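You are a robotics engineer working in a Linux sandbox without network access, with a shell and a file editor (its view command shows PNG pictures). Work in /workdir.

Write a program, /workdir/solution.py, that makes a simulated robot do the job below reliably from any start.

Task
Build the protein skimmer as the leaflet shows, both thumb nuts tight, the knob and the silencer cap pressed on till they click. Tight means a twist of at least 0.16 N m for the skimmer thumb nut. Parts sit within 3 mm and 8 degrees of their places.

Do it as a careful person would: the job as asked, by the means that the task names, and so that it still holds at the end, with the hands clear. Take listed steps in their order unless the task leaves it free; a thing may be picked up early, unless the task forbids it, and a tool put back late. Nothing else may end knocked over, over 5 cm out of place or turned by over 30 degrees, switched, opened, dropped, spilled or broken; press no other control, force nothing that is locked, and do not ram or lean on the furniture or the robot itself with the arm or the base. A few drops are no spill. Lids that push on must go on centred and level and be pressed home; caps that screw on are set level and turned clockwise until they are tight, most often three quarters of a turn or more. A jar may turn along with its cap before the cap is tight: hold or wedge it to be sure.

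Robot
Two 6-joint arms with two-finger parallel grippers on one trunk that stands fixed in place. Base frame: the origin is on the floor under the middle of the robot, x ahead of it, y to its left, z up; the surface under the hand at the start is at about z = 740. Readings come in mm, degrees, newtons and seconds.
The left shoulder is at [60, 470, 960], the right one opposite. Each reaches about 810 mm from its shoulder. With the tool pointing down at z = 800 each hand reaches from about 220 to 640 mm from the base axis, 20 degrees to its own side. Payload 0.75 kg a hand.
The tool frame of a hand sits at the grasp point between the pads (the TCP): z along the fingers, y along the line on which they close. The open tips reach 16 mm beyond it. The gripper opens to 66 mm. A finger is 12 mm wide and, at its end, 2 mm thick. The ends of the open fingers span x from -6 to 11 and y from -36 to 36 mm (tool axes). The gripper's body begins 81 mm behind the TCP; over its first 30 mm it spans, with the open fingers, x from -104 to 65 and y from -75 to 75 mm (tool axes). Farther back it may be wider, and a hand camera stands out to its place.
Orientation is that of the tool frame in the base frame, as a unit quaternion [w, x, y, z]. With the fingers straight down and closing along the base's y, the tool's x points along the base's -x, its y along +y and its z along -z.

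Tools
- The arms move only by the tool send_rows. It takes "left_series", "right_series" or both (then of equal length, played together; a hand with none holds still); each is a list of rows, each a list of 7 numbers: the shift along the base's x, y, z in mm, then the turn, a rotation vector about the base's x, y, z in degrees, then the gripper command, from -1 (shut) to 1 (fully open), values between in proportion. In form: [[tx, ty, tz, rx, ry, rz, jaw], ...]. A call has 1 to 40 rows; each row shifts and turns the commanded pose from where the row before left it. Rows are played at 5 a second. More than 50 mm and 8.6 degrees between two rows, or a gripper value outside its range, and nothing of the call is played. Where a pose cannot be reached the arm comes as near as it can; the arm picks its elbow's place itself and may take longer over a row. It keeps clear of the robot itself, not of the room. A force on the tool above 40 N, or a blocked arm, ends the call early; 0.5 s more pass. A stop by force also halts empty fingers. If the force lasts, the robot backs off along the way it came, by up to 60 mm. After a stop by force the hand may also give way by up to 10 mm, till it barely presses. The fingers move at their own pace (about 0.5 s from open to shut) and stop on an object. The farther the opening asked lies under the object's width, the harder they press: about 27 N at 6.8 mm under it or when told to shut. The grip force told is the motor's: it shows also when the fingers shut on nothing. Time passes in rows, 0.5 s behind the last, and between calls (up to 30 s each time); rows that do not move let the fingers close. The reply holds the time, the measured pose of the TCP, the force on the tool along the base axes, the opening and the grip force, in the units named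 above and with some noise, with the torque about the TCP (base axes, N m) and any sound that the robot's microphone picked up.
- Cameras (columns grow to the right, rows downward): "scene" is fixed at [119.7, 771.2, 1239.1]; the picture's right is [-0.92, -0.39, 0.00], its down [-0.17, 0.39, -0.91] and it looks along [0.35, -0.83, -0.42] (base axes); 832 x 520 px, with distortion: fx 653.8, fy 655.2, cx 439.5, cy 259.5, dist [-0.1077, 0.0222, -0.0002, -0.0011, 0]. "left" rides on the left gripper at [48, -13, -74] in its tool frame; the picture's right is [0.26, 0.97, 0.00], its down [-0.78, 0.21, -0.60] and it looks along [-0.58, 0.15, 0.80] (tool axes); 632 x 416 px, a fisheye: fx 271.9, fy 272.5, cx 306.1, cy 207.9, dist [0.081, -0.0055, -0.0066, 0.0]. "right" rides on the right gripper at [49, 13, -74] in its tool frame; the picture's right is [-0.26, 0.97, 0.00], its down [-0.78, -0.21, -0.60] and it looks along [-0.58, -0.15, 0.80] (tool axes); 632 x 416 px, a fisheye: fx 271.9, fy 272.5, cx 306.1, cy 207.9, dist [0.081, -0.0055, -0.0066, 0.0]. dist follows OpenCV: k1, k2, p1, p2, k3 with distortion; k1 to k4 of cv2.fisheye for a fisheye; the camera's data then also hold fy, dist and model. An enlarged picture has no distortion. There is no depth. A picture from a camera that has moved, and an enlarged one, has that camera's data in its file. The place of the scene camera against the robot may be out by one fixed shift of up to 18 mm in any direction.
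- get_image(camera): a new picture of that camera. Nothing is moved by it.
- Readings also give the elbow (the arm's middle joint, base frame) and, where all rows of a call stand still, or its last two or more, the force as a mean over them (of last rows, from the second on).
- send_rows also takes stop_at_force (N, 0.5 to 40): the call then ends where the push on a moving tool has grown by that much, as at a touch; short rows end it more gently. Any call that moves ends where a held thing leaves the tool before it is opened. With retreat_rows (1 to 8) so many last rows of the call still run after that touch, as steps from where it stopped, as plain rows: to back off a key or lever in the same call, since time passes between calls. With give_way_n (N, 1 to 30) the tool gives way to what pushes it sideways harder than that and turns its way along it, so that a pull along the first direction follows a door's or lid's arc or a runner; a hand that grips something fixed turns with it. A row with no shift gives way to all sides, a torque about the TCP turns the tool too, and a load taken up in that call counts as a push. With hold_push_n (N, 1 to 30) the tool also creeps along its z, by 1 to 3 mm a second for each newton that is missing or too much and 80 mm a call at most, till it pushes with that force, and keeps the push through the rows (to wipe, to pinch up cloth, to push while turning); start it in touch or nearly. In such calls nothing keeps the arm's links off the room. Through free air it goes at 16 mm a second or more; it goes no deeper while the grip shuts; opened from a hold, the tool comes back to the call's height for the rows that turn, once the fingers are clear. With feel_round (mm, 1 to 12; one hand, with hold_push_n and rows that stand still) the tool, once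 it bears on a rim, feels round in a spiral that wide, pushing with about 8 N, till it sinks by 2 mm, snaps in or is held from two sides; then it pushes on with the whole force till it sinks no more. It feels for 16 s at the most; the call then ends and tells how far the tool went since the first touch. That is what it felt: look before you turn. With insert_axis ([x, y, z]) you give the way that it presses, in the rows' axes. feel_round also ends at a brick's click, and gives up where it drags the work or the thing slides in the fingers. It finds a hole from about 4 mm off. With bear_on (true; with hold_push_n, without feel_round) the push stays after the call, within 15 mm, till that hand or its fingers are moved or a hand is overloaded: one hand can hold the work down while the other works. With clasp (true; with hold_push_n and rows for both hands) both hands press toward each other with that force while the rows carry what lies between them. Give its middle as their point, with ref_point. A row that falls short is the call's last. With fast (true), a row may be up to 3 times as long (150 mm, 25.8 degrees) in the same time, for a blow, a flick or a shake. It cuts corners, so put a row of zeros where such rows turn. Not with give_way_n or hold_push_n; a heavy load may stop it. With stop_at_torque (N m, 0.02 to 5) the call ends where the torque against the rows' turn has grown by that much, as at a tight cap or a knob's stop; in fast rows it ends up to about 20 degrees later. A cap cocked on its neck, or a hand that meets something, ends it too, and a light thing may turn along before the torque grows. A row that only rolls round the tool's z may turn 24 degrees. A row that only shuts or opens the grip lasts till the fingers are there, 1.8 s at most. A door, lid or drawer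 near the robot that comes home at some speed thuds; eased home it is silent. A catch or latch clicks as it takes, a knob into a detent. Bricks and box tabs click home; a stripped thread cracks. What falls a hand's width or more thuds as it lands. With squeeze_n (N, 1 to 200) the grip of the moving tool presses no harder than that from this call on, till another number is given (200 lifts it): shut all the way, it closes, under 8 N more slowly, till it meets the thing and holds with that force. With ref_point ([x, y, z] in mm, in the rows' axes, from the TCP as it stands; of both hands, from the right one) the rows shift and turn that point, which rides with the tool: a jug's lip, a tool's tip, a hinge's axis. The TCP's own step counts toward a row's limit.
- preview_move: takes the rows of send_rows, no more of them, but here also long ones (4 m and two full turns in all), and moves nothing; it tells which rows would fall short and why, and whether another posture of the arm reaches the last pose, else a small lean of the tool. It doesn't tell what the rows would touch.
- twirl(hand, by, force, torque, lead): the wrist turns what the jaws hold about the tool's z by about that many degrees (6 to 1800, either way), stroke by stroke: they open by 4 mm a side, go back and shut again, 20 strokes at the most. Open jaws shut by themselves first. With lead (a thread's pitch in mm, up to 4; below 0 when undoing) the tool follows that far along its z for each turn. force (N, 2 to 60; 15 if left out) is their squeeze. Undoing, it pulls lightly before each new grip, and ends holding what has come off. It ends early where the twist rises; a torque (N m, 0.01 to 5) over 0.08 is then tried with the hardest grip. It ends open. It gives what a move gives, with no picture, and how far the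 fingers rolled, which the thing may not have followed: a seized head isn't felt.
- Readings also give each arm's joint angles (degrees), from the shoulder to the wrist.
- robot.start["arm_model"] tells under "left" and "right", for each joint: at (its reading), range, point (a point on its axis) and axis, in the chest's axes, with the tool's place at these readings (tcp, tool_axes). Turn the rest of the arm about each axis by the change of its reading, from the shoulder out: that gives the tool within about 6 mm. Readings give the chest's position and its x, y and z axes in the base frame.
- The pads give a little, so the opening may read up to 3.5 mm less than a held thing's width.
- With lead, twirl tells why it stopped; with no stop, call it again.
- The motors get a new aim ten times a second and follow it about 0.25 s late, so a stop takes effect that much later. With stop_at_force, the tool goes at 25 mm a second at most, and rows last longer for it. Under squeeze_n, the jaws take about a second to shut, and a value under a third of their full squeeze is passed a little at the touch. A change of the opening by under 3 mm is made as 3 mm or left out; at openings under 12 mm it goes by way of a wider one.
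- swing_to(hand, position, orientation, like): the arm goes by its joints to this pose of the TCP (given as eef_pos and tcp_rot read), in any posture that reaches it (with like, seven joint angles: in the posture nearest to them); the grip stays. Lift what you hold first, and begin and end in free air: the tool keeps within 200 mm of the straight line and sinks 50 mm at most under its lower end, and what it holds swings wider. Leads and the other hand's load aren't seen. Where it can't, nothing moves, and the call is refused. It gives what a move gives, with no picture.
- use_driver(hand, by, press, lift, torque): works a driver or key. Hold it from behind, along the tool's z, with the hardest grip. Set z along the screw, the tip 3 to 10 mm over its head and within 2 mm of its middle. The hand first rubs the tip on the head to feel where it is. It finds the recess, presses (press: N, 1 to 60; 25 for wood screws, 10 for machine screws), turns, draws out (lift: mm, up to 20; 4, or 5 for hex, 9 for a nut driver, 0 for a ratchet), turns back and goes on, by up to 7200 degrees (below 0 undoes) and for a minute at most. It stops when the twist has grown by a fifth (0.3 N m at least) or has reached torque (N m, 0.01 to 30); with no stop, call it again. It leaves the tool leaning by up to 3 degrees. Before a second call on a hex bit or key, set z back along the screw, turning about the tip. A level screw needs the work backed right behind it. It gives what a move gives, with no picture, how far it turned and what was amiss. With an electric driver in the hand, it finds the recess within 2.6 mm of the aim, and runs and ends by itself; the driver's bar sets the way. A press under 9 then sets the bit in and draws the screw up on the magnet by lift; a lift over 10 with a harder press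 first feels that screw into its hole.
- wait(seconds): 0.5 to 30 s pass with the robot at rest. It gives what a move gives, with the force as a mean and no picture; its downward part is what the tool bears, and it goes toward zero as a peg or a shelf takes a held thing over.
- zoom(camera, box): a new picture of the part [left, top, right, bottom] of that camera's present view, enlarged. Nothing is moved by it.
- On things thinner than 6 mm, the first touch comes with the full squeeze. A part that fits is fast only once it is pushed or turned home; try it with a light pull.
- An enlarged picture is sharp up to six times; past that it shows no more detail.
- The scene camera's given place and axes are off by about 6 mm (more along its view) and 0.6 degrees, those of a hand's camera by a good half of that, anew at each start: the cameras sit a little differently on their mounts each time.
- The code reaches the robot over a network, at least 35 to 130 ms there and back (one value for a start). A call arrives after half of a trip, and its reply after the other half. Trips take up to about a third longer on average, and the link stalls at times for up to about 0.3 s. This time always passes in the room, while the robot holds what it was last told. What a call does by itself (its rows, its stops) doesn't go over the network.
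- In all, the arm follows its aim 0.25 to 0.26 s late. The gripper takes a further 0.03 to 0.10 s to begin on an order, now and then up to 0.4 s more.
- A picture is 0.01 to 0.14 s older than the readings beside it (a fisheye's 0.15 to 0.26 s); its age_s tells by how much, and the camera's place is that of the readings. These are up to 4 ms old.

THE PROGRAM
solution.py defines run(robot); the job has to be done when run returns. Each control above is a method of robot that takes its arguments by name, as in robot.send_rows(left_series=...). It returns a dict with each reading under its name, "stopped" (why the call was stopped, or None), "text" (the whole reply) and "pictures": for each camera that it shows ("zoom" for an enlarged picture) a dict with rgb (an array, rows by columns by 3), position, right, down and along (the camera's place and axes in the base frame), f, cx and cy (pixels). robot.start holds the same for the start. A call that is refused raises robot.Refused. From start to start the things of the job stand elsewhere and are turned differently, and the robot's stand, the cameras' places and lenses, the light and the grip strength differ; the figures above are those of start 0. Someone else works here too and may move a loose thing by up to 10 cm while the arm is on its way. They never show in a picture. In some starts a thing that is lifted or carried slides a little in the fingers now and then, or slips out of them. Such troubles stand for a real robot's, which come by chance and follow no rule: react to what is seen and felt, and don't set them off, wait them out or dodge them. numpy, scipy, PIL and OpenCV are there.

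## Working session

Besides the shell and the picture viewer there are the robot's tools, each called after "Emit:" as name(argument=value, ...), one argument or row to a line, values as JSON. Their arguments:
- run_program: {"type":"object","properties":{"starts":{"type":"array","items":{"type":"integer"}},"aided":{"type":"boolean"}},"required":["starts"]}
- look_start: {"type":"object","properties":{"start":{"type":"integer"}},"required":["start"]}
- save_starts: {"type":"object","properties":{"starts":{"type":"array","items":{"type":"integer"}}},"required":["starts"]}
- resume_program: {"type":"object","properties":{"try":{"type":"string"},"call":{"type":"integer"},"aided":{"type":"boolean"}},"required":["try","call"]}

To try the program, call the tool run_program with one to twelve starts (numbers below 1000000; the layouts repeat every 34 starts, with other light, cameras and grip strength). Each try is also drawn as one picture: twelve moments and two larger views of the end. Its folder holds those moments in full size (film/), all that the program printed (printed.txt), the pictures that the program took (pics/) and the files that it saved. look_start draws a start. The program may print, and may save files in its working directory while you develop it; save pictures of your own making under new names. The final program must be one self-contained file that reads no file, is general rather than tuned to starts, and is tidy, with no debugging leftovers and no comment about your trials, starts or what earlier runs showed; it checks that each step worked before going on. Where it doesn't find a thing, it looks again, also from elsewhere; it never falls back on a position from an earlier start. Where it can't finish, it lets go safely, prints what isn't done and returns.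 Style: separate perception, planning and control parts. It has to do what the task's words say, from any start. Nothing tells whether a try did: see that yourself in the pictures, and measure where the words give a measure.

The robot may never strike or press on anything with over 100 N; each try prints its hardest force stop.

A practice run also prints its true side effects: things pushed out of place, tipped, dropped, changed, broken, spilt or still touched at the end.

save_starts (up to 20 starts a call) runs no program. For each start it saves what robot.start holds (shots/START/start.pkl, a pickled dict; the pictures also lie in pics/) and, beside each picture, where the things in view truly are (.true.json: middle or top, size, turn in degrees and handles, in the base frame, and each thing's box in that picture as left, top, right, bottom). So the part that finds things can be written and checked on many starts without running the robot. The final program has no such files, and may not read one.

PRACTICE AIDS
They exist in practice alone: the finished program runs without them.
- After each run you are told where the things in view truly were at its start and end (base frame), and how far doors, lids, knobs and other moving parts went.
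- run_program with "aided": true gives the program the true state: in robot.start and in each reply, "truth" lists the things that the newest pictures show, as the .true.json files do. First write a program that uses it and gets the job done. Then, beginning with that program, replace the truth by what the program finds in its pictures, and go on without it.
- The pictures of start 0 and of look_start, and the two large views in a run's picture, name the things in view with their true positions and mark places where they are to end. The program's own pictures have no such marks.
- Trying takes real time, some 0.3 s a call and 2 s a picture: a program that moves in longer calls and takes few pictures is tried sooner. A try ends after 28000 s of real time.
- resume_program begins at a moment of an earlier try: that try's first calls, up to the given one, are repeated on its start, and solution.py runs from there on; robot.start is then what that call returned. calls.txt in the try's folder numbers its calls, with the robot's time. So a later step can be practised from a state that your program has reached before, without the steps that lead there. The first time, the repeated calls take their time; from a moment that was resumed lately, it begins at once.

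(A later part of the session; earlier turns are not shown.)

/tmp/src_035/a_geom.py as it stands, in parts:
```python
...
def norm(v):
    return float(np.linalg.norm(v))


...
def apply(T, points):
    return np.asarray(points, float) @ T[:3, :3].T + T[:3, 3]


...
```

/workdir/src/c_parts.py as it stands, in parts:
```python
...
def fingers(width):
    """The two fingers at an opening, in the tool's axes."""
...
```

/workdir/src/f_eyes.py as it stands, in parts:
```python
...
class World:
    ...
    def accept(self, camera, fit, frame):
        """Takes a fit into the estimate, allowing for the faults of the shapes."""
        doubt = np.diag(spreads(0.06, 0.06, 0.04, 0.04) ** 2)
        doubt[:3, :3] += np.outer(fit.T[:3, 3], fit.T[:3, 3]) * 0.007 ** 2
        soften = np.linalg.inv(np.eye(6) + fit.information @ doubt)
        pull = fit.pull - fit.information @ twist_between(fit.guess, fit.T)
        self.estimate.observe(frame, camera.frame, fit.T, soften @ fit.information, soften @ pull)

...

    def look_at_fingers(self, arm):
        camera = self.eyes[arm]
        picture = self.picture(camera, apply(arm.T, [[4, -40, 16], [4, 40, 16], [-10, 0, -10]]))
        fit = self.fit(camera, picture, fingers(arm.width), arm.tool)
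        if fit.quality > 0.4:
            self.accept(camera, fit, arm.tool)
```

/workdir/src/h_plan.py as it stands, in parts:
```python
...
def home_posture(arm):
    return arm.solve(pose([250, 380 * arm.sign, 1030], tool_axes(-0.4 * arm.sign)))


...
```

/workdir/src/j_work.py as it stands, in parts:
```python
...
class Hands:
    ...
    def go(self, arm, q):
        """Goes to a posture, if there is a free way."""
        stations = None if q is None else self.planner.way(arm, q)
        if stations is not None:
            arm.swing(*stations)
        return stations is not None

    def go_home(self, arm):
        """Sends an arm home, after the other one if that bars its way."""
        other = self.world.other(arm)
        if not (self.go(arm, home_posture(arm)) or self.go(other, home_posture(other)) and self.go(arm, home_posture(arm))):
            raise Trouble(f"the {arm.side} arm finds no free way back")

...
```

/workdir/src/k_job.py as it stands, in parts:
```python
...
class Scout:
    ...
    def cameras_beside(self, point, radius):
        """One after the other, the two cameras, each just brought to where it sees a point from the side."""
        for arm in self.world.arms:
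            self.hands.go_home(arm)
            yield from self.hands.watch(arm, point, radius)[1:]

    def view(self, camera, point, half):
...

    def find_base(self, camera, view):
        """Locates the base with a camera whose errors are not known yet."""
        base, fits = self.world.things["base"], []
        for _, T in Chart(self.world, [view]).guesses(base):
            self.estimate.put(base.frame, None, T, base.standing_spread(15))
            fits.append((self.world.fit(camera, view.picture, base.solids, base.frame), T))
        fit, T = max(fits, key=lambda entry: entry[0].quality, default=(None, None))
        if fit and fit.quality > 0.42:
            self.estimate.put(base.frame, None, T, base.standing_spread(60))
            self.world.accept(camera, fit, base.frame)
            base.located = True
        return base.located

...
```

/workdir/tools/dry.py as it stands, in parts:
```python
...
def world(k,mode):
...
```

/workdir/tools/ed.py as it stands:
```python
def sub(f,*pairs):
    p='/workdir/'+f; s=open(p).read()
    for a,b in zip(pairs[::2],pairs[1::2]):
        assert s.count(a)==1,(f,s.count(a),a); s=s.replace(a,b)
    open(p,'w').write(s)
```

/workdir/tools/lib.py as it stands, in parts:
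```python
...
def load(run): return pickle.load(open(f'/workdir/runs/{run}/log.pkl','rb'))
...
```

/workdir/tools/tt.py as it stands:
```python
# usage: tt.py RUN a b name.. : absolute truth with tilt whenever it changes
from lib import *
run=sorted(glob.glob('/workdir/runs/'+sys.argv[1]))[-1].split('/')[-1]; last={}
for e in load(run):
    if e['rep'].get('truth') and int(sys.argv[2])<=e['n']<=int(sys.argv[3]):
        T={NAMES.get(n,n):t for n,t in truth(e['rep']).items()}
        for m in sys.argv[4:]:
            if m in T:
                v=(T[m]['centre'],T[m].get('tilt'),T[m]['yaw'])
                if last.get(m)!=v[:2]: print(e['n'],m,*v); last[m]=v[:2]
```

View /tmp/m.png

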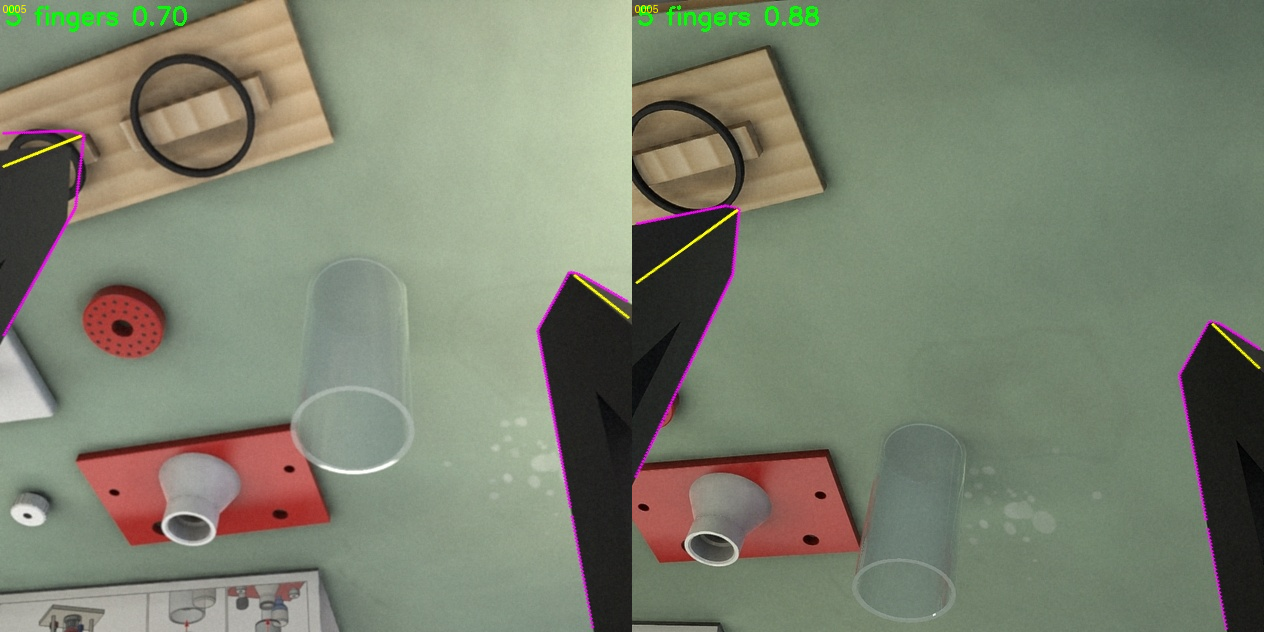

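```bash
cd /workdir && python3 - <<'E'
import sys; sys.path.insert(0,'tools')
from ed import sub
sub('src/f_eyes.py','''    def look_at_fingers(self, arm):
        camera = self.eyes[arm]
        picture = self.picture(camera, apply(arm.T, [[4, -40, 16], [4, 40, 16], [-10, 0, -10]]))
        fit = self.fit(camera, picture, fingers(arm.width), arm.tool)
        if fit.quality > 0.4:
            self.accept(camera, fit, arm.tool)
''','''    def fit_fingers(self, arm):
        picture = self.picture(self.eyes[arm], apply(arm.T, [[4, -46, 16], [4, 46, 16], [-10, 0, -10]]))
        return self.fit(self.eyes[arm], picture, fingers(arm.width), arm.tool)
''')
sub('src/k_job.py','''            self.hands.go_home(arm)
            self.world.look_at_fingers(arm)
''','''            self.hands.go_home(arm)
            self.find_fingers(arm)
''','''    def find_base(self, camera, view):''','''    def find_fingers(self, arm):
        """Learns how a camera sits on its hand; the wrist rolls till the fingers show against a plain ground."""
        fits = []
        for roll in (0, 0.5, -0.5, -1):
            if not fits or self.hands.go(arm, home_posture(arm) + [0, 0, 0, 0, 0, roll * arm.sign]):
                fits.append(self.world.fit_fingers(arm))
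            if fits[-1].quality > 0.91:
                break
        self.world.accept(self.world.eyes[arm], max(fits, key=lambda fit: fit.quality), arm.tool)

    def find_base(self, camera, view):''')
E
grep -n look_at_fingers -r tools exp src | head; grep -v 'guess\|sink' runs/036_start38/dbg.txt | awk '/CHECKPOINT surv/{p=1} p' | cut -c1-260 | head -30; python3 tools/tt.py 036_start38 0 900 foam
```

```text
exp/e12.py:5:    for A in w.arms: A.anchor(); A.swing(home(A)); w.look_at_fingers(A)
85 114| CHECKPOINT surveyed
85 114| place [320.   0.] 90 from [596.96  57.68] 92
85 114| pick foam right lean 14 cost 0.3
88 137|    fit right foam q0.89 n450 [ 0.   0.6  0.5 -0.   0.   0. ]
91 140|   anchored [ 0.79  2.66  2.98  0.55 -0.42  0.26]
97 145|   at [ 0.18  0.31  0.75  0.13 -0.09 -0.11]
98 147|    TEXT send_rows stopped in row 1 (right hand): the held thing left the tool; the commanded pose is now the measured one
99 148|    TEXT swing_to stopped (right hand): the held thing left the tool; the commanded pose is now the measured one
100 150|    TEXT send_rows stopped in row 1 (right hand): the held thing left the tool; the commanded pose is now the measured one
101 151|    TEXT swing_to stopped (right hand): the held thing left the tool; the commanded pose is now the measured one
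101 151| TROUBLE stopped in row 1 (right hand): the held thing left the tool; the commanded pose is now the measured one
102 152|    TEXT send_rows stopped in row 2 (right hand): the held thing left the tool; the commanded pose is now the measured one
103 154| TROUBLE stopped in row 2 (right hand): the held thing left the tool; the commanded pose is now the measured one
111 166|    fit left base q0.59 n450 [ 0.   0.3  0.2 -0.   0.  -0.1]
114 169|    fit left foam q0.01 n192 [-1.6  1.4 -0.   0.  -0.   0. ]
117 174|    fit left foam q0.01 n229 [ 0.2 -1.4  0.   0.   0.  -0. ]
151 223|    TEXT send_rows heard: thud, thud, thud, thud
223 302| TROUBLE not found: foam
230 312|    fit left base q0.57 n450 [ 0.1 -0.3  0.3 -0.1  0.   0. ]
336 439| TROUBLE not found: foam
343 450|    fit left base q0.57 n450 [-0.  -0.1  0.2 -0.  -0.  -0. ]
449 577| TROUBLE not found: foam
456 587|    fit left base q0.57 n450 [-0.2  0.3  0.2 -0.   0.   0. ]
562 714| TROUBLE not found: foam
569 724|    fit left base q0.58 n450 [-0.1 -0.   0.1 -0.   0.  -0. ]
675 851| TROUBLE not found: foam
682 861|    fit left base q0.57 n450 [-0.4  0.2  0.  -0.   0.  -0.1]
788 988| TROUBLE not found: foam
795 998|    fit left base q0.57 n450 [-0.1  0.1 -0.   0.   0.   0.1]
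901 1126| TROUBLE not found: foam
0 foam [402.0, 50.0, 756.0] 0 96.0
99 foam [402.0, 51.0, 756.0] 2 95.0
100 foam [402.0, 51.0, 758.0] 2 95.0
101 foam [403.0, 51.0, 756.0] 0 94.0
102 foam [402.0, 51.0, 756.0] 0 94.0
103 foam [403.0, 51.0, 756.0] 0 93.0
107 foam [402.0, 51.0, 787.0] 0 93.0
108 foam [241.0, -381.0, 1001.0] 14 62.0
112 foam [240.0, -381.0, 1001.0] 14 62.0
115 foam [240.0, -382.0, 1001.0] 14 62.0
118 foam [240.0, -382.0, 1000.0] 14 62.0
127 foam [240.0, -383.0, 1000.0] 14 62.0
128 foam [239.0, -383.0, 1000.0] 14 62.0
151 foam [-580.0, -393.0, 11.0] 90 -95.0
```

```bash
cd /workdir && python3 - <<'E'
import sys; sys.path.insert(0,'tools')
from lib import *
for e in load('036_start38'):
    if 96<=e['n']<=108:
        r=e['rep']; print(e['n'],e['call'],[ (k,np.array(v)[-1][-1]) for k,v in e['kw'].items() if 'series' in k],r.get('right_grip_width'),r.get('right_gripper_force'),r.get('right_eef_pos'),r['stopped'])
E
grep -H 'held thing left' runs/0[23]*/dbg.txt | sed 's/runs.//; s/.dbg.txt//' | cut -c1-90; for r in runs/0{28,31,35,36}*; do grep -A8 'pick foam' $r/dbg.txt | grep width | awk '{printf "%s ", $4}'; done
```

```text
96 send_rows [('right_series', np.float64(0.042424242424242475))] 33.9 0.1 [402.0, 48.3, 779.3] None
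97 send_rows [('right_series', np.float64(0.042424242424242475))] 33.9 0.1 [402.8, 49.2, 781.6] None
98 send_rows [('right_series', np.float64(-0.503030303030303))] 17.4 3.2 [402.9, 48.6, 782.2] stopped in row 1 (right hand): the held thing left the tool; the commanded pose is now the measured one
99 swing_to [] 16.8 2.4 [402.8, 48.9, 782.0] stopped (right hand): the held thing left the tool; the commanded pose is now the measured one
100 send_rows [('right_series', np.float64(-0.503030303030303))] 17.6 5.0 [402.3, 48.5, 783.3] stopped in row 1 (right hand): the held thing left the tool; the commanded pose is now the measured one
101 swing_to [] 16.8 3.0 [402.4, 48.9, 783.0] stopped (right hand): the held thing left the tool; the commanded pose is now the measured one
102 send_rows [('left_series', np.float64(1.0))] 16.2 0.1 [401.8, 48.4, 783.5] stopped in row 2 (right hand): the held thing left the tool; the commanded pose is now the measured one
103 swing_to [] 17.4 6.1 [402.4, 48.8, 783.4] None
104 send_rows [('left_series', np.float64(1.0))] 17.4 5.9 [402.4, 48.8, 783.4] None
105 send_rows [('left_series', np.float64(1.0))] 17.4 5.6 [402.4, 48.8, 783.4] None
106 send_rows [('right_series', np.float64(-0.503030303030303))] 17.4 6.0 [402.4, 48.8, 783.4] None
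107 send_rows [('right_series', np.float64(-0.503030303030303))] 17.4 5.4 [401.7, 48.3, 814.0] None
108 send_rows [('right_series', np.float64(-0.503030303030303))] 17.4 5.5 [244.9, -377.5, 1027.5] None
020_start3:547 643|    TEXT send_rows stopped in row 3 (right hand): the held thing left t
020_start3:<run_path>.Trouble: the right arm stopped: stopped in row 3 (right hand): the h
023_start3:644 1111|    TEXT send_rows stopped in row 1 (right hand): the held thing left 
023_start3:<run_path>.Stopped: stopped in row 1 (right hand): the held thing left the tool
027_start1:213 293|    TEXT send_rows stopped in row 4 (left hand): the held thing left th
027_start1:214 293| TROUBLE stopped in row 4 (left hand): the held thing left the tool; th
028_start4:96 140|    TEXT send_rows stopped in row 1 (left hand): the held thing left the
028_start4:97 141| TROUBLE stopped in row 1 (left hand): the held thing left the tool; the
028_start4:113 160|    TEXT send_rows stopped in row 1 (left hand): the held thing left th
028_start4:114 160| TROUBLE stopped in row 1 (left hand): the held thing left the tool; th
028_start6:1044 1502|    TEXT send_rows stopped in row 1 (right hand): the held thing left
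028_start6:1045 1503| TROUBLE stopped in row 1 (right hand): the held thing left the tool;
028_start6:1065 1530|    TEXT send_rows stopped in row 1 (right hand): the held thing left
028_start6:1066 1530| TROUBLE stopped in row 1 (right hand): the held thing left the tool;
028_start7:137 199|    TEXT send_rows stopped in row 5 (left hand): the held thing left th
028_start7:138 200| TROUBLE stopped in row 5 (left hand): the held thing left the tool; th
028_start8:995 1443|    TEXT send_rows stopped in row 1 (right hand): the held thing left 
028_start8:996 1444| TROUBLE stopped in row 1 (right hand): the held thing left the tool; 
031_start11:880 1360|    TEXT send_rows stopped in row 1 (right hand): the held thing left
031_start12:92 144|    TEXT send_rows stopped in row 1 (right hand): the held thing left t
031_start14:359 445|    TEXT send_rows stopped in row 5 (left hand): the held thing left t
031_start14:360 446| TROUBLE stopped in row 5 (left hand): the held thing left the tool; t
031_start15:91 137|    TEXT send_rows stopped in row 1 (right hand): the held thing left t
031_start15:964 1424|    TEXT send_rows stopped in row 1 (right hand): the held thing left
031_start16:940 1361|    TEXT send_rows stopped in row 1 (right hand): the held thing left
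031_start16:941 1362| TROUBLE stopped in row 1 (right hand): the held thing left the tool;
031_start4:91 138|    TEXT send_rows stopped in row 1 (left hand): the held thing left the
031_start4:989 1432|    TEXT send_rows stopped in row 1 (left hand): the held thing left t
031_start7:909 1348|    TEXT send_rows stopped in row 1 (right hand): the held thing left 
031_start9:883 1360|    TEXT send_rows stopped in row 1 (right hand): the held thing left 
034_start12:95 145|    TEXT send_rows stopped in row 1 (right hand): the held thing left t
034_start14:696 825|    TEXT send_rows heard: thud, thud / stopped in row 15 (left hand): 
034_start14:697 826| TROUBLE stopped in row 15 (left hand): the held thing left the tool; 
034_start19:367 430|    TEXT send_rows heard: thud / stopped in row 8 (left hand): the hel
034_start19:473 572|    TEXT send_rows stopped in row 4 (left hand): the held thing left t
034_start19:474 573| TROUBLE stopped in row 4 (left hand): the held thing left the tool; t
035_start12:94 144|    TEXT send_rows stopped in row 1 (right hand): the held thing left t
035_start12:961 1435|    TEXT send_rows stopped in row 1 (right hand): the held thing left
035_start34:976 1381|    TEXT send_rows stopped in row 1 (right hand): the held thing left
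035_start35:871 1300|    TEXT send_rows stopped in row 1 (right hand): the held thing left
035_start35:872 1301|    TEXT swing_to stopped (right hand): the held thing left the tool;
035_start36:870 1271|    TEXT send_rows stopped in row 1 (right hand): the held thing left
035_start38:92 138|    TEXT send_rows stopped in row 1 (right hand): the held thing left t
035_start38:1102 1678|    TEXT send_rows stopped in row 1 (right hand): the held thing lef
035_start48:1070 1510|    TEXT send_rows stopped in row 3 (left hand): the held thing left
035_start48:1071 1511| TROUBLE stopped in row 3 (left hand): the held thing left the tool;
035_start51:301 390|    TEXT send_rows stopped in row 4 (left hand): the held thing left t
035_start51:302 391| TROUBLE stopped in row 4 (left hand): the held thing left the tool; t
035_start51:991 1377|    TEXT send_rows stopped in row 1 (right hand): the held thing left
036_start38:98 147|    TEXT send_rows stopped in row 1 (right hand): the held thing left t
036_start38:99 148|    TEXT swing_to stopped (right hand): the held thing left the tool; t
036_start38:100 150|    TEXT send_rows stopped in row 1 (right hand): the held thing left 
036_start38:101 151|    TEXT swing_to stopped (right hand): the held thing left the tool; 
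036_start38:101 151| TROUBLE stopped in row 1 (right hand): the held thing left the tool; 
036_start38:102 152|    TEXT send_rows stopped in row 2 (right hand): the held thing left 
036_start38:103 154| TROUBLE stopped in row 2 (right hand): the held thing left the tool; 
036_start44:95 142|    TEXT send_rows stopped in row 4 (left hand): the held thing left th
036_start44:96 142| TROUBLE stopped in row 4 (left hand): the held thing left the tool; th
036_start45:238 345|    TEXT send_rows heard: thud / stopped in row 5 (left hand): the hel
036_start45:239 346| TROUBLE stopped in row 5 (left hand): the held thing left the tool; t
036_start45:256 370|    TEXT send_rows stopped in row 4 (left hand): the held thing left t
036_start45:257 371| TROUBLE stopped in row 4 (left hand): the held thing left the tool; t
036_start51:764 866|    TEXT send_rows heard: thud, thud / stopped in row 11 (right hand):
16.8 17.1 16.8 15.0 16.7 17.0 14.1 14.2 17.7 17.6 14.3 14.3 16.6 18.0 17.7 15.6 17.7 17.6 15.9 14.5 14.2 14.2 14.4 17.7 13.9 14.3 17.4 15.7 17.4 13.9 17.4 17.7 
```

```bash
cd /workdir; for x in 027_start1:213 031_start14:359 034_start19:473 035_start51:301 036_start44:95 036_start45:238 036_start45:256; do r=${x%:*}; n=${x#*:}; echo "== $x"; awk -v n=$n '$1>=n-14 && $1<=n+22' runs/$r/dbg.txt | grep -v 'sink\|  fit .* \(base\|cone\)' | cut -c1-120 | grep -v '   fit\|TEXT' | head -9; done; python3 tools/tt.py 036_start45 230 270 'body tube' 'cone plate' 'neck tube' 'large seal'
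```

```text
== 027_start1:213
199 274| FITTED large seal [-0.51  1.56  9.52] tilt 1.0 False
199 274| push large seal left lean 28
214 293| TROUBLE stopped in row 4 (left hand): the held thing left the tool; the commanded pose is now the measured one
228 315| push large seal left lean 28
== 031_start14:359
345 428| FITTED body tube [-0.85 -0.28  0.29] tilt 0.2 True
345 428| CHECKPOINT 4 cone plate
345 428| pick cone plate left lean 10 cost 0.1
354 440|   at [ 0.49  0.12 -0.79  0.07  0.23 -0.09]
355 440|   width 35.4
360 446| TROUBLE stopped in row 5 (left hand): the held thing left the tool; the commanded pose is now the measured one
370 457|   guess cone plate 0.77/0.87 [586.09 214.58 740.  ] -84
370 457|   guess cone plate 0.51/0.87 [612.42 217.28 740.  ] 96
370 457|   guess cone plate 0.31/0.52 [584.68 236.62 740.  ] -84
== 034_start19:473
468 566|   at [ 0.23  0.36  1.83 -0.02 -0.1  -0.03]
469 568|   width 35.6
474 573| TROUBLE stopped in row 4 (left hand): the held thing left the tool; the commanded pose is now the measured one
484 586|   guess cone plate 0.75/0.83 [638.96 265.51 740.  ] 146
484 586|   guess cone plate 0.53/0.83 [625.08 243.45 740.  ] -34
484 586|   guess cone plate 0.29/0.50 [599.77 260.63 740.  ] -34
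484 586|   guess cone plate 0.30/0.50 [615.22 281.69 740.  ] 146
484 586| pick cone plate left lean 10 cost 0.4
492 595|   at [-0.78  0.42 -0.93 -0.01  0.16  0.2 ]
== 035_start51:301
291 376| FITTED bubble plate [-0.41 -0.13  0.63] tilt 1.2 True
291 376| CHECKPOINT 3 body tube
291 376| pick body tube left lean 20 cost 0.7
299 387|   at [ 0.26 -0.07 -0.67  0.05 -0.12 -0.38]
300 388|   width 56.6
302 391| TROUBLE stopped in row 4 (left hand): the held thing left the tool; the commanded pose is now the measured one
312 402|   guess body tube 0.55/0.39 [383.89 325.11 740.  ] 0
312 402| pick body tube left lean 20 cost 0.7
317 409|   at [ 0.3   0.2  -0.37  0.21  0.04 -0.35]
== 036_start44:95
85 108|   guess seal board 0.41/0.85 [321.89 195.4  740.  ] 99
85 108|   guess seal board 0.83/0.85 [325.59 171.25 740.  ] -81
85 108|   guess seal board 0.24/0.75 [ 582.07 -300.57  740.  ] 89
85 108|   guess seal board 0.25/0.75 [ 580.97 -324.82  740.  ] -91
85 108|   guess pipe stand 0.72/0.75 [ 580.88 -279.61  740.  ] -91
85 108|   guess pipe stand 0.21/0.74 [ 580.55 -345.68  740.  ] 90
85 108|   guess pipe stand 0.25/0.54 [ 580.15 -309.85  740.  ] -90
85 108|   guess pipe stand 0.17/0.52 [ 580.96 -374.04  740.  ] 89
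85 108|   guess cone plate 0.52/0.68 [597.37 154.29 740.  ] 92
== 036_start45:238
228 329| FITTED body tube [-0.54  0.35 -0.16] tilt 0.3 True
228 329| CHECKPOINT 4 cone plate
228 329| pick cone plate left lean 7 cost 0.2
233 338|   at [-0.13  0.59  0.19 -0.03 -0.05  0.04]
234 340|   width 35.3
239 346| TROUBLE stopped in row 5 (left hand): the held thing left the tool; the commanded pose is now the measured one
249 359|   guess cone plate 0.53/0.85 [624.18 284.92 740.  ] 158
249 359|   guess cone plate 0.83/0.84 [614.15 260.84 740.  ] -22
249 359|   guess cone plate 0.32/0.51 [590.74 270.44 740.  ] -22
== 036_start45:256
249 359|   guess cone plate 0.53/0.85 [624.18 284.92 740.  ] 158
249 359|   guess cone plate 0.83/0.84 [614.15 260.84 740.  ] -22
249 359|   guess cone plate 0.32/0.51 [590.74 270.44 740.  ] -22
249 359|   guess cone plate 0.32/0.51 [640.26 278.3  740.  ] 158
249 359| pick cone plate left lean 7 cost 0.2
254 367|   at [-0.19  0.36 -0.41  0.11  0.03 -0.15]
255 368|   width 34.7
257 371| TROUBLE stopped in row 4 (left hand): the held thing left the tool; the commanded pose is now the measured one
267 382|   guess cone plate 0.84/0.80 [614.67 261.6  740.  ] -21
230 body tube [312.0, -41.0, 812.0] 0 17.0
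230 cone plate [615.0, 275.0, 765.0] 0 -26.0
230 neck tube [515.0, -486.0, 772.0] 0 -123.0
230 large seal [311.0, -41.0, 755.0] 0 -101.0
235 cone plate [615.0, 275.0, 790.0] 0 -26.0
236 cone plate [615.0, 275.0, 792.0] 0 -26.0
237 cone plate [615.0, 275.0, 792.0] 1 -26.0
238 cone plate [613.0, 265.0, 765.0] 0 -23.0
255 cone plate [613.0, 266.0, 765.0] 0 -23.0
```

```bash
cd /workdir && for r in runs/0{31,34,35,36}*; do awk -v r=$(basename $r) '/pick cone plate/{p=1; printf "%s %s %s ", r,$6,$8; next} p==1&&/  width/{printf "w%s ",$4; p=2; next} p==2&&/fit .* cone plate/{sub(/.*\[/,"["); printf "%s ",$0; p=3; next} p>=2&&/held thing/{printf "DROP\n"; p=0} p==3&&/fit .* cone plate/{sub(/.*\[/,"["); print; p=0}' $r/dbg.txt; done | cut -c1-130; python3 - <<'E'
import sys; sys.path.insert(0,'tools')
from lib import *
for e in load('036_start45'):
    if 233<=e['n']<=239 or 254<=e['n']<=257:
        r=e['rep']; print(e['n'],e['call'],e.get('rows'),r.get('time'),r.get('left_grip_width'),r.get('left_gripper_force'),r.get('left_eef_pos'))
E
awk '$1>=86 && $1<=110' runs/036_start44/dbg.txt | cut -c1-120 | head
```

```text
031_start11 left 10 w35.3 [-0.2  0.3  0.5 -0.3 -0.   0.1] [ 0.7  0.4  0.3  0.2 -0.4 -0. ]
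031_start13 left 0 w35.4 [ 0.3  0.1 -0.1 -0.1 -0.   0.1] [-0.6 -0.5 -0.5 -0.2 -0.2 -0.1]
031_start14 left 10 w35.4 [ 0.7 -0.   0.1  0.3  0.3 -0.2] DROP
031_start14 left 10 w35.4 [ 0.2 -0.3 -0.   0.2  0.2 -0. ] [ 0.6  0.7 -0.  -0.  -0.2  0.1]
031_start15 left 20 w35.4 [ 0.2  0.1  0.4  0.   0.1 -0. ] [ 1.1 -0.4  0.2 -0.2 -0.1  0. ]
031_start16 left 0 w35.4 [ 0.5 -0.4  0.1 -0.1 -0.1  0. ] [ 0.1 -0.4  0.   0.1  0.1  0. ]
031_start2 left 10 w35.4 [ 0.9 -0.1  0.4 -0.1 -0.   0.3] [-0.2  1.   0.6 -0.1 -0.2 -0.3]
031_start3 left 0 w34.5 [-1.   0.2  0.9 -0.1  0.2 -0. ] [-0.5 -0.4 -0.3 -0.1 -0.1 -0. ]
031_start4 left 0 w34.5 [ 1.4 -0.4  0.7 -0.1 -0.2 -0.1] [-0.5  0.3  0.9  0.1  0.  -0.1]
031_start5 left 10 w34.4 [ 0.2  0.  -0.2 -0.2  0.2  0. ] [-0.8  0.6 -0.7 -0.1 -0.1 -0.2]
031_start7 left 0 w35.6 [-0.6  0.8  0.3 -0.1  0.   0. ] [ 0.7 -0.3 -0.1 -0.2  0.   0.1]
031_start9 left 20 w35.4 [-0.8 -0.1  0.2 -0.1  0.2 -0. ] [ 0.9 -0.8  0.2 -0.1 -0.2 -0. ]
034_start0 left 20 w34.5 [-0.8 -1.1  0.4 -0.2  0.3 -0.1] [ 0.2 -0.1 -0.4 -0.1 -0.3 -0. ]
034_start0 right 0 w34.5 [ 0.2  0.2  0.4  0.3 -0.1 -0. ] [ 0.7 -0.1  0.1  0.  -0.2  0.1]
034_start1 left 20 w35.3 [-0.1  0.4  0.  -0.   0.   0. ] [ 0.  -0.1  0.   0.   0.   0.1]
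034_start1 right 0 w34.3 [-0.   0.   0.7  0.  -0.3  0. ] [ 0.4  0.2 -0.6  0.1 -0.  -0. ]
034_start1 right 0 w34.3 [ 0.2 -0.   0.1  0.  -0.5  0. ] [ 0.1 -0.2 -0.6  0.1 -0.  -0.1]
034_start1 right 0 w34.6 [ 0.   0.5 -0.1  0.1  0.9  0.1] [ 0.2 -0.1 -0.7  0.1 -0.1 -0.1]
034_start10 left 10 w34.4 [-0.2 -0.7  0.7 -0.1  0.2  0.1] [-0.1  0.2  0.4 -0.1  0.  -0.2]
034_start10 right 10 w35.6 [ 0.5 -0.9 -0.1 -0.5 -0.  -0.1] [ 0.3 -0.4  0.3 -0.1 -0.2  0.1]
034_start10 right 10 w34.4 [-0.1 -0.1  1.3  0.3 -0.2 -0.1] [-0.3 -0.6 -0.6  0.1 -0.2  0.1]
034_start10 right 10 w34.4 [-0.2 -0.6  1.5 -0.   0.4 -0. ] [-0.1 -0.5 -0.1  0.1 -0.2  0.1]
034_start10 right 10 w34.8 [-0.  -0.1  0.9  0.1 -0.2 -0.1] [-0.3 -0.6 -0.1  0.1 -0.2  0. ]
034_start10 right 10 w34.4 [ 0.2 -0.2  1.2 -0.2 -0.1 -0.1] [-0.2 -0.5 -0.2  0.1 -0.2  0.1]
034_start11 left 10 w35.3 [-0.2 -0.3  0.2 -0.1 -0.1 -0.1] [ 0.6 -0.6 -0.1 -0.1 -0.2 -0.1]
034_start11 right 0 w35.3 [-0.2  0.1  0.5  0.7 -0.5 -0.2] [ 0.4  0.4  0.5  0.1 -0.1  0.1]
034_start11 right 0 w35.3 [ 0.1 -0.2  0.2 -0.  -0.2 -0. ] [ 0.7  0.1 -0.1  0.  -0.2 -0. ]
034_start14 left 10 w34.3 [ 0.5 -0.2  0.2  0.1  0.2  0.1] [ 0.5  0.  -0.  -0.1 -0.2 -0. ]
034_start14 left 10 w34.3 [-0.3  0.1  0.3 -0.2  0.3 -0. ] [ 0.4  0.1  0.3  0.  -0.3 -0.1]
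034_start14 left 10 w34.5 [-0.4  0.1 -0.5  0.9 -1.1  0.1] [ 0.2  0.1 -0.1  0.1 -0.2 -0.1]
034_start14 left 10 w34.3 [-0.1 -0.1 -0.1 -0.   0.1  0. ] [ 0.5  0.   0.1  0.  -0.3 -0.1]
034_start14 left 10 w34.3 [ 0.2 -0.9  0.7 -0.1  0.2  0.1] [ 0.2  0.2  0.1 -0.  -0.1 -0. ]
034_start17 left 20 w35.3 [-0.8 -0.1  0.2  0.1  0.2  0. ] [ 0.5 -0.3  0.1 -0.1  0.  -0.2]
034_start17 right 0 w34.6 [ 0.2 -0.2  1.3  0.2 -0.2  0.1] [-0.2 -0.3  0.1  0.  -0.2 -0.1]
034_start17 right 0 w34.6 [ 0.2  0.3 -0.4  0.3 -0.3  0. ] [ 0.1 -0.3 -0.5  0.  -0.1 -0.1]
034_start18 left 10 w34.4 [ 0.1  0.3 -0.   0.   0.   0.3] [-0.   0.3 -0.5 -0.1 -0.1 -0.1]
034_start18 right 10 w34.4 [ 0.4  0.2  0.1  0.1 -0.  -0. ] [ 0.8  0.3  0.2  0.1 -0.2  0.2]
034_start18 right 10 w34.4 [-0.  -0.3 -0.1  0.   0.5 -0. ] [ 0.6  0.2  0.1  0.1 -0.2  0.1]
034_start18 right 10 w34.4 [-0.7 -0.9  1.4  0.2  0.7  0.1] [-0.1 -0.2  0.   0.1 -0.1  0.1]
034_start18 right 10 w35.5 [ 0.   0.2  1.6  0.  -0.9  0. ] [-0.1 -0.7  0.3  0.1 -0.2 -0. ]
034_start19 left 10 w35.6 [ 0.7  0.8  0.2  0.  -0.1 -0.1] DROP
034_start19 left 10 w35.6 [ 0.2 -0.4  0.1 -0.2 -0.2  0.1] [-0.   0.1 -0.5 -0.1 -0.1  0.1]
034_start2 left 10 w35.4 [ 0.1  0.2 -0.1  0.   0.3 -0. ] [ 1.  -0.6 -0.8 -0.2 -0.  -0.3]
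034_start6 left 0 w35.3 [ 0.1 -0.5  0.3 -0.1 -0.1  0. ] [ 0.1 -0.3 -0.2 -0.   0.   0. ]
034_start6 left 10 w35.3 [-0.   0.7  0.3  1.4  0.4 -0.3] [ 0.3  0.   0.2 -0.1 -0.2  0. ]
034_start6 right 10 w34.6 [-0.4 -0.2  0.8  0.1 -0.1 -0.2] [-0.1 -0.1  0.4  0.1 -0.1  0.1]
034_start6 right 10 w34.6 [-0.2 -0.   1.1 -0.2  0.4  0.1] [-0.3 -0.2  0.4  0.1 -0.2  0.1]
034_start6 right 10 w35.3 [ 0.2  0.3 -0.1  0.2  0.   0.1] [ 0.7  0.3  0.1  0.1 -0.1  0.1]
034_start8 left 10 w34.3 [-0.2 -0.2  0.6 -0.   0.1  0. ] [ 0.6 -0.4  0.1 -0.1 -0.2  0. ]
035_start12 left 10 w35.5 [-0.1  0.5 -0.1  0.   0.1 -0.7] [ 0.4  0.5  0.2  0.1 -0.   0.5]
035_start34 left 20 w34.4 [-0.2 -0.8 -0.  -0.1 -0.1  0.1] [ 0.5 -0.3 -0.5 -0.1 -0.2 -0.1]
035_start35 left 20 w35.3 [-0.3 -0.6  0.2 -0.   0.   0. ] [-0.  -0.7 -5.7  0.2  0.   3.7]
035_start36 left 10 w35.4 [0.2 0.2 0.1 0.1 0.3 0.1] [-0.2  0.4  0.  -0.2 -0.2 -0.2]
035_start38 left 0 w34.4 [-0.3  0.2  0.1 -0.1  0.1  0. ] [ 0.5  0.3  0.  -0.   0.1 -0.1]
035_start44 left 10 w34.5 [ 0.6 -0.2  0.5 -0.1 -0.1 -0.2] [ 0.5  0.5 -0.2 -0.  -0.1 -0.2]
035_start45 left 10 w34.4 [ 0.3  0.   0.3 -0.   0.3  0.2] [-0.1  0.2 -0.5 -0.  -0.1 -0.1]
035_start48 left 10 w35.4 [-0.6 -1.   0.3 -0.1  0.2  0. ] [ 0.2  0.4 -0.5  0.  -0.2  0.1]
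035_start51 left 20 w35.3 [ 0.5 -0.1  0.   0.1  0.1 -0. ] [ 0.9  0.2  0.1 -0.1 -0.  -0.2]
035_start52 left 0 w35.3 [ 0.  -0.3 -0.5 -0.   0.1 -0. ] [ 0.7  0.2 -0.3  0.1 -0.1 -0.1]
035_start53 left 10 w35.4 [-0.7  0.1  0.8  0.1 -0.  -0. ] [-0.3 -0.2  0.2  0.  -0.1 -0. ]
036_start34 left 14 w34.4 [ 0.1  0.2  0.1 -0.1  0.2 -0. ] [ 0.8  0.2 -0.4 -0.1 -0.3 -0.1]
036_start35 left 14 w34.4 [-0.7  0.3 -0.2  0.   0.2  0. ] [-0.1 -0.2  0.2 -0.1  0.1 -0. ]
036_start36 left 7 w34.9 [-0.2  0.3  0.1 -0.1 -0.  -0.5] [-0.2  0.2 -0.4 -0.1 -0.1 -0.1]
036_start42 left 7 036_start42 left 7 w35.1 [-0.2 -0.4  0.1 -0.1  0.2  0.3] [ 0.9 -0.3  0.1 -0.1 -0.3  0. ]
036_start43 left 21 w35.3 [-0.2 -0.   0.5  0.   0.1 -0. ] [ 0.2  0.5 -0.3  0.1  0.  -0.3]
036_start44 left 7 w34.8 [-0.5  0.2  0.5  0.   0.2  0.1] [-0.2  0.5 -0.4 -0.  -0.  -0.2]
036_start45 left 7 w35.3 [-0.2  0.3  0.4 -0.2 -0.1  0. ] DROP
036_start45 left 7 w34.7 DROP
036_start45 left 7 w34.7 [-0.9  0.4  0.4 -0.1  0.2  0.3] [ 0.7 -0.5 -0.2 -0.  -0.1 -0.1]
036_start48 left 7 w35.4 [-2.1 -1.5  0.3 -0.   0.3  0.3] [ 0.4  0.7 -0.1  0.1 -0.2  0.1]
036_start49 left 14 w35.4 [ 0.2 -0.   0.2 -0.1  0.1  0.2] [ 0.6 -0.3  0.4 -0.2 -0.  -0.1]
036_start51 left 14 w35.3 [ 0.2  0.5  0.  -0.1  0.  -0. ] [ 0.3  0.  -0.  -0.1 -0.1  0. ]
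036_start53 left 14 w34.5 [-0.8  0.3  0.6  0.2  0.  -0.1] [-0.5  0.4  0.3  0.  -0.2  0.2]
233 send_rows 3 338.1 47.9 0.1 [610.0, 263.0, 796.0]
234 send_rows None 339.7 35.3 33.0 [610.0, 263.0, 795.8]
235 send_rows 4 341.3 35.3 33.3 [609.8, 263.3, 821.2]
236 wait None 342.5 35.3 32.6 [610.7, 263.1, 823.0]
237 zoom None None None None None
238 send_rows None 345.1 0.0 25.7 [608.2, 264.1, 968.7]
239 swing_to None 345.9 0.0 26.2 [608.4, 264.0, 968.8]
254 send_rows 2 366.8 47.6 0.0 [608.5, 252.9, 795.5]
255 send_rows None 368.2 34.7 32.7 [608.3, 253.1, 794.7]
256 send_rows None 370.3 0.0 25.4 [609.7, 253.0, 824.4]
257 swing_to None 371.1 0.0 25.5 [609.5, 253.0, 824.4]
88 132|    fit left pump q0.65 n450 [0.4 0.5 0.2 0.  0.  0. ]
90 135|   at [-0.42  0.25 -0.27  0.15  0.11 -0.07]
91 137|   width 39.0
94 139|    fit left pump q0.77 n450 [ 0.1 -0.2  0.5 -0.5 -0.2  0. ]
95 142|    TEXT send_rows stopped in row 4 (left hand): the held thing left the tool; the commanded pose is now the meas
96 142| TROUBLE stopped in row 4 (left hand): the held thing left the tool; the commanded pose is now the measured one
104 153|    fit right base q0.62 n450 [ 0.8  0.2 -1.2 -0.  -0.1  0.1]
107 156|   guess pump 0.72/0.86 [391.   -96.51 740.  ] 0
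107 156|   guess pump 0.00/0.63 [412.5 459.  740. ] 0
107 156|   guess pump 0.00/0.45 [430.5 432.  740. ] 0
```

```bash
cd /workdir; for r in runs/03[156]*; do awk -v r=$(basename $r) '/pick (large|small) seal/{p=1; printf "\n%s %s ", r,$4; next} p&&/aligned/{printf "."} p&&/measured/{s=$0; sub(/.*measured \[ */,"",s); sub(/\].*/,"",s); split(s,a," +"); if (a[3]<55 && !(a[3]>18&&a[3]<40)) printf "(%.1f/%.1f)", sqrt(a[1]^2+a[2]^2),a[3]} p&&/FITTED/{s=$0; sub(/.*\[ */,"",s); split(s,a,"[] ]+"); printf " => %.1f/%.1f/%s", sqrt(a[1]^2+a[2]^2),a[3],a[5]; p=0} p&&/TROUBLE/{printf " TROUBLE"; p=0}' $r/dbg.txt; done | grep -v '^036.*small' | grep -v '^$' | sort -k2,2 -s | cut -c1-150
```

```text
031_start11 large .(1.4/10.3) => 1.7/9.2/1.4
031_start12 large .(2.0/10.4).(1.4/9.4) => 2.7/6.8/13.6
031_start13 large .(0.4/8.8) => 0.9/9.5/0.3
031_start14 large .(1.0/9.7) => 1.4/9.7/0.4
031_start15 large .(2.0/10.0).(2.1/10.0).(1.5/10.0) => 1.0/8.7/1.2
031_start16 large .(0.4/9.3) => 0.4/9.2/0.3
031_start2 large ..(1.9/10.2).(1.4/10.0) => 1.3/9.5/0.5
031_start3 large .(0.5/8.8) => 0.8/9.2/0.5
031_start4 large .(1.2/9.0) => 1.3/9.6/0.3
031_start5 large .(1.7/9.6) => 1.4/9.8/0.1
031_start7 large .(1.6/9.8) => 1.5/9.0/1.1
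031_start9 large .(1.3/8.7) => 1.4/9.3/0.3
035_start12 large .(1.0/9.1) => 1.2/9.2/0.7
035_start34 large  => 2.1/7.6/7.5
035_start35 large  => 1.1/8.5/1.6
035_start36 large .(0.2/9.4) => 0.2/9.4/0.6
035_start38 large  => 1.8/7.0/9.3
035_start42 large  => 1.8/6.6/11.1
035_start44 large .(0.7/9.5) => 0.6/9.5/0.3
035_start45 large .(0.7/9.5) => 0.6/9.2/0.7
035_start48 large  TROUBLE
035_start48 large  => 3.0/7.3/11.1
035_start51 large .(0.8/8.7) => 1.2/8.9/1.8
035_start52 large  => 1.7/6.8/10.0
035_start53 large  => 1.8/6.9/9.9
036_start34 large .(1.1/10.1) => 0.9/8.6/1.8
036_start35 large .(0.6/9.3) => 0.8/7.3/6.5
036_start36 large .(0.5/9.4) => 0.4/9.4/0.3
036_start42 large .(0.6/10.1) => 0.6/8.2/0.1
036_start43 large ..(0.8/9.5) => 1.0/9.3/1.1
036_start44 large .(1.0/9.3) => 1.4/9.3/1.2
036_start45 large .(0.7/9.3) => 0.7/9.2/0.6
036_start48 large .(0.4/8.8) => 0.4/8.6/1.3
036_start49 large .(0.8/8.8) => 1.1/9.5/0.7
036_start51 large .(1.0/9.5) => 1.1/9.6/1.0
036_start53 large .(1.2/9.7) => 1.1/9.6/0.4
031_start11 small .(2.2/48.6).(1.9/48.2)..(1.3/49.8)..(2.6/49.2).(3.4/48.7).(2.4/49.3).(1.8/48.5) TROUBLE
031_start13 small .(0.6/47.6) => 0.5/47.9/0.3
031_start14 small ..(1.3/49.2) => 0.7/46.2/14.6
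031_start15 small .(1.6/48.8) => 1.2/48.5/0.3
031_start16 small .(0.3/48.9) => 0.1/48.9/0.5
031_start2 small .(1.4/49.3).(1.2/49.4)..(0.8/49.5)..(0.6/49.6)..(1.7/49.8).(0.8/49.6).(1.1/49.5)..(1.5/48.8) TROUBLE
031_start3 small .(1.8/47.8) => 1.2/49.0/2.1
031_start4 small .(0.7/48.1) => 0.6/48.4/0.5
031_start5 small .(1.2/49.1) => 1.2/48.9/0.0
031_start7 small .(1.2/48.2) => 1.2/48.3/1.3
031_start9 small .(0.5/48.1) => 0.6/48.3/0.7
035_start12 small ..(0.8/48.8) => 0.6/47.2/2.4
035_start34 small ..(1.4/49.1)..(1.3/49.8)..(1.2/49.6).(1.5/48.7).(1.4/48.5) => 0.4/45.6/13.9
035_start35 small  => 0.8/46.4/12.7
035_start36 small  => 0.5/48.8/3.3
035_start38 small ..(0.3/48.7) => 0.5/48.7/0.8
035_start48 small  TROUBLE
035_start48 small .(0.4/48.3) => 0.2/48.2/1.3
035_start51 small  => 1.0/46.0/0.3
035_start53 small ..(0.4/49.3)..(1.3/48.9)..(1.2/48.5) => 3.2/45.2/29.7
```

```bash
cd /workdir && python3 - <<'E'
import sys; sys.path.insert(0,'tools')
from lib import *
R={'close':[], 'open':[], 'wait':[]}
for run in sorted(glob.glob('runs/036_*'))[:8]:
    L=[e for e in load(run.split('/')[-1]) if 'left_eef_pos' in e['rep'] and e['call']!='zoom']
    for z,a,b in zip(L,L[1:],L[2:]):
        for s in ('left','right'):
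            rows=b['kw'].get(s+'_series')
            d=np.subtract(b['rep'][s+'_eef_pos'],a['rep'][s+'_eef_pos'])
            if rows and len(rows)==1 and np.abs(rows[0][:6]).max()<0.15:
                dw=b['rep'][s+'_grip_width']-a['rep'][s+'_grip_width']
                if abs(dw)>3: R['open' if dw>0 else 'close'].append((norm(d[:2]),d[2],a['call']=='wait'))
            if b['call']=='wait' and a['kw'].get(s+'_series') and len(a['kw'][s+'_series'])<5: R['wait'].append((norm(d[:2]),d[2],0))
for k,v in R.items():
    v=np.array(v)
    for w in (0,1):
        u=v[v[:,2]==w]
        if len(u): print(k,w,len(u),np.percentile(u[:,0],[25,50,75,90,97]),np.percentile(u[:,1],[5,25,50,75,95]))
E
```

```text
close 0 60 [0.28 0.5  0.9  1.26 1.66] [-0.91 -0.43 -0.1   0.2   1.01]
open 0 49 [0.28 0.5  1.03 1.9  2.67] [-2.18 -0.5   0.    0.1   0.52]
open 1 7 [1.83 2.97 4.07 4.54 4.64] [-0.81  0.1   0.1   0.1   0.31]
wait 0 169 [0.1  0.2  0.28 0.32 0.7 ] [-0.46 -0.1   0.1   0.4   0.9 ]
```

```bash
cd /workdir && for r in 031_start14 035_start34 035_start35; do echo == $r; awk '/FITTED small seal/{p=1} p' runs/$r/dbg.txt | grep -v 'guess\|   fit\|  at \[\|width' | cut -c1-130 | head -24; done
```

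```text
== 031_start14
1232 1648| FITTED small seal [ 0.59  0.36 46.24] tilt 14.6 False
1232 1648| push small seal right lean 0
1246 1669|   sink 0.0 [-0.33 -0.09 46.36] [ 9.2 16.1  3.6]
1247 1670|   sink 0.0 [ 0.33  0.69 40.65] [-2.  -2.6  2.6]
1248 1672|   sink 0.0 [ 0.26 -0.02 39.74] [-3.  -5.1  0.8]
1249 1673|   sink 5.0 [ 0.32  0.75 39.2 ] [ -6.3 -10.9   2.1]
1250 1674|   sink 10.0 [-0.47 -0.12 37.9 ] [ 6.7 11.7  7.9]
1251 1675|   sink 10.0 [ 0.72  0.83 34.82] [ 3.8  6.4 14.4]
1252 1676|   sink 10.0 [-0.19  0.29 34.9 ] [ 6.3 11.5  9.5]
1253 1678|   sink 15.0 [-0.26 -0.52 34.82] [-3.7 -4.7 12. ]
1254 1679|   sink 20.0 [ 1.19  1.67 34.74] [-4.5 -8.6 16. ]
1255 1680|   sink 25.0 [-1.   -0.84 34.54] [-0.3 -1.7 13.4]
1260 1684| TROUBLE the small seal is not seen where it should be
1270 1696| push small seal right lean 0
1278 1706| TROUBLE the right hand met something
1288 1717| push small seal right lean 0
1300 1730|   sink 0.0 [-0.71  0.75 41.3 ] [ 8.9 16.7  2.5]
1301 1731|   sink 0.0 [ 0.02  0.03 35.85] [ 8.5 14.7  3.2]
1302 1733|   sink 0.0 [ 1.55  2.06 34.99] [ 5.1  9.2 13.1]
1303 1734|   sink 5.0 [-0.49  0.32 35.48] [-6.1 -7.9  3.3]
1304 1735|   sink 10.0 [ 0.    0.59 35.27] [ 4.6  8.1 16.9]
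1305 1736|   sink 15.0 [ 0.66  1.84 35.04] [-3.9 -5.1 13.8]
1306 1738|   sink 20.0 [-0.99 -0.96 35.14] [ 6.1 12.  16.6]
1307 1739|   sink 25.0 [ 1.6   1.94 34.48] [-6.7 -8.9 18.9]
== 035_start34
1173 1615| FITTED small seal [ 0.32 -0.2  45.59] tilt 13.9 False
1173 1615| straighten small seal right
1187 1639|   levelled [-2.04 -0.67 48.39] [7.9 8.2 3.4]
1192 1642| FITTED small seal [ 0.87  0.13 45.15] tilt 21.8 False
1192 1642| straighten small seal left
1210 1667|   levelled [-4.61  1.25 49.79] [  3.3 -10.7  11.1]
1215 1671| FITTED small seal [ 1.41 -0.06 45.95] tilt 19.9 False
1215 1671| straighten small seal left
1228 1688|   levelled [-4.87  1.55 49.32] [-3.3  1.   4.8]
1233 1692| FITTED small seal [ 1.98 -0.34 46.95] tilt 14.1 False
1233 1692| straighten small seal right
1245 1714|   levelled [-2.35  0.8  49.83] [ 2.7  4.2 12.6]
1250 1718| FITTED small seal [ 1.76 -0.16 47.17] tilt 8.8 False
1250 1718| straighten small seal right
1268 1742|   levelled [-2.15 -0.51 48.95] [ 3.5  3.6 11.8]
1273 1745| FITTED small seal [ 1.81 -0.21 47.21] tilt 8.3 False
1273 1745| straighten small seal right
1286 1761|   levelled [-3.45 -0.25 48.6 ] [-3.2 -4.9  5.2]
1291 1765| FITTED small seal [ 1.63 -0.49 47.18] tilt 8.1 False
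1291 1765| straighten small seal right
1304 1788|   levelled [-2.06  1.31 49.18] [-4.1 -6.8  3.6]
1309 1792| FITTED small seal [ 1.61 -0.38 47.18] tilt 7.8 False
1309 1792| straighten small seal right
1321 1806|   levelled [-2.18  1.29 48.67] [ 0.1 -0.7 10.4]
== 035_start35
1021 1470| FITTED small seal [ 0.26  0.77 46.44] tilt 12.7 False
1021 1470| straighten small seal left
1032 1486|   levelled [-2.4  -3.5  49.37] [  7.6 -16.7   4.6]
1037 1489| FITTED small seal [ 0.58  1.04 46.83] tilt 11.6 False
1037 1489| straighten small seal left
1051 1506|   levelled [-2.26 -3.96 49.88] [-1.3  0.8  8.4]
1056 1509| FITTED small seal [ 0.65  0.77 47.17] tilt 12.1 False
1056 1509| straighten small seal left
1066 1523|   levelled [-2.19 -2.66 49.48] [-4.1  4.9  4.9]
1071 1527| FITTED small seal [ 0.56  1.23 47.29] tilt 10.3 False
1071 1527| straighten small seal left
1083 1542|   levelled [-1.24  0.07 49.54] [-1.9  4.2 -2.9]
1088 1546| FITTED small seal [ 0.34  1.1  47.38] tilt 10.1 False
1088 1546| straighten small seal left
1099 1560|   levelled [-2.01 -3.87 48.95] [-5.8  7.7  0.1]
1104 1563| FITTED small seal [ 0.69  1.17 47.36] tilt 8.9 False
1104 1563| straighten small seal left
1122 1583|   levelled [-1.47 -3.05 49.16] [ 1.2 -5.3 10.2]
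1127 1587| FITTED small seal [ 0.69  1.56 47.65] tilt 9.6 False
1127 1587| straighten small seal left
1141 1604|   levelled [-1.14 -3.22 49.86] [ 0.  -1.8  7.9]
1146 1608| FITTED small seal [ 0.68  2.47 47.73] tilt 11.4 False
1146 1608| straighten small seal left
1161 1626|   levelled [-1.94 -4.3  49.46] [  5.5 -14.3   9.6]
```

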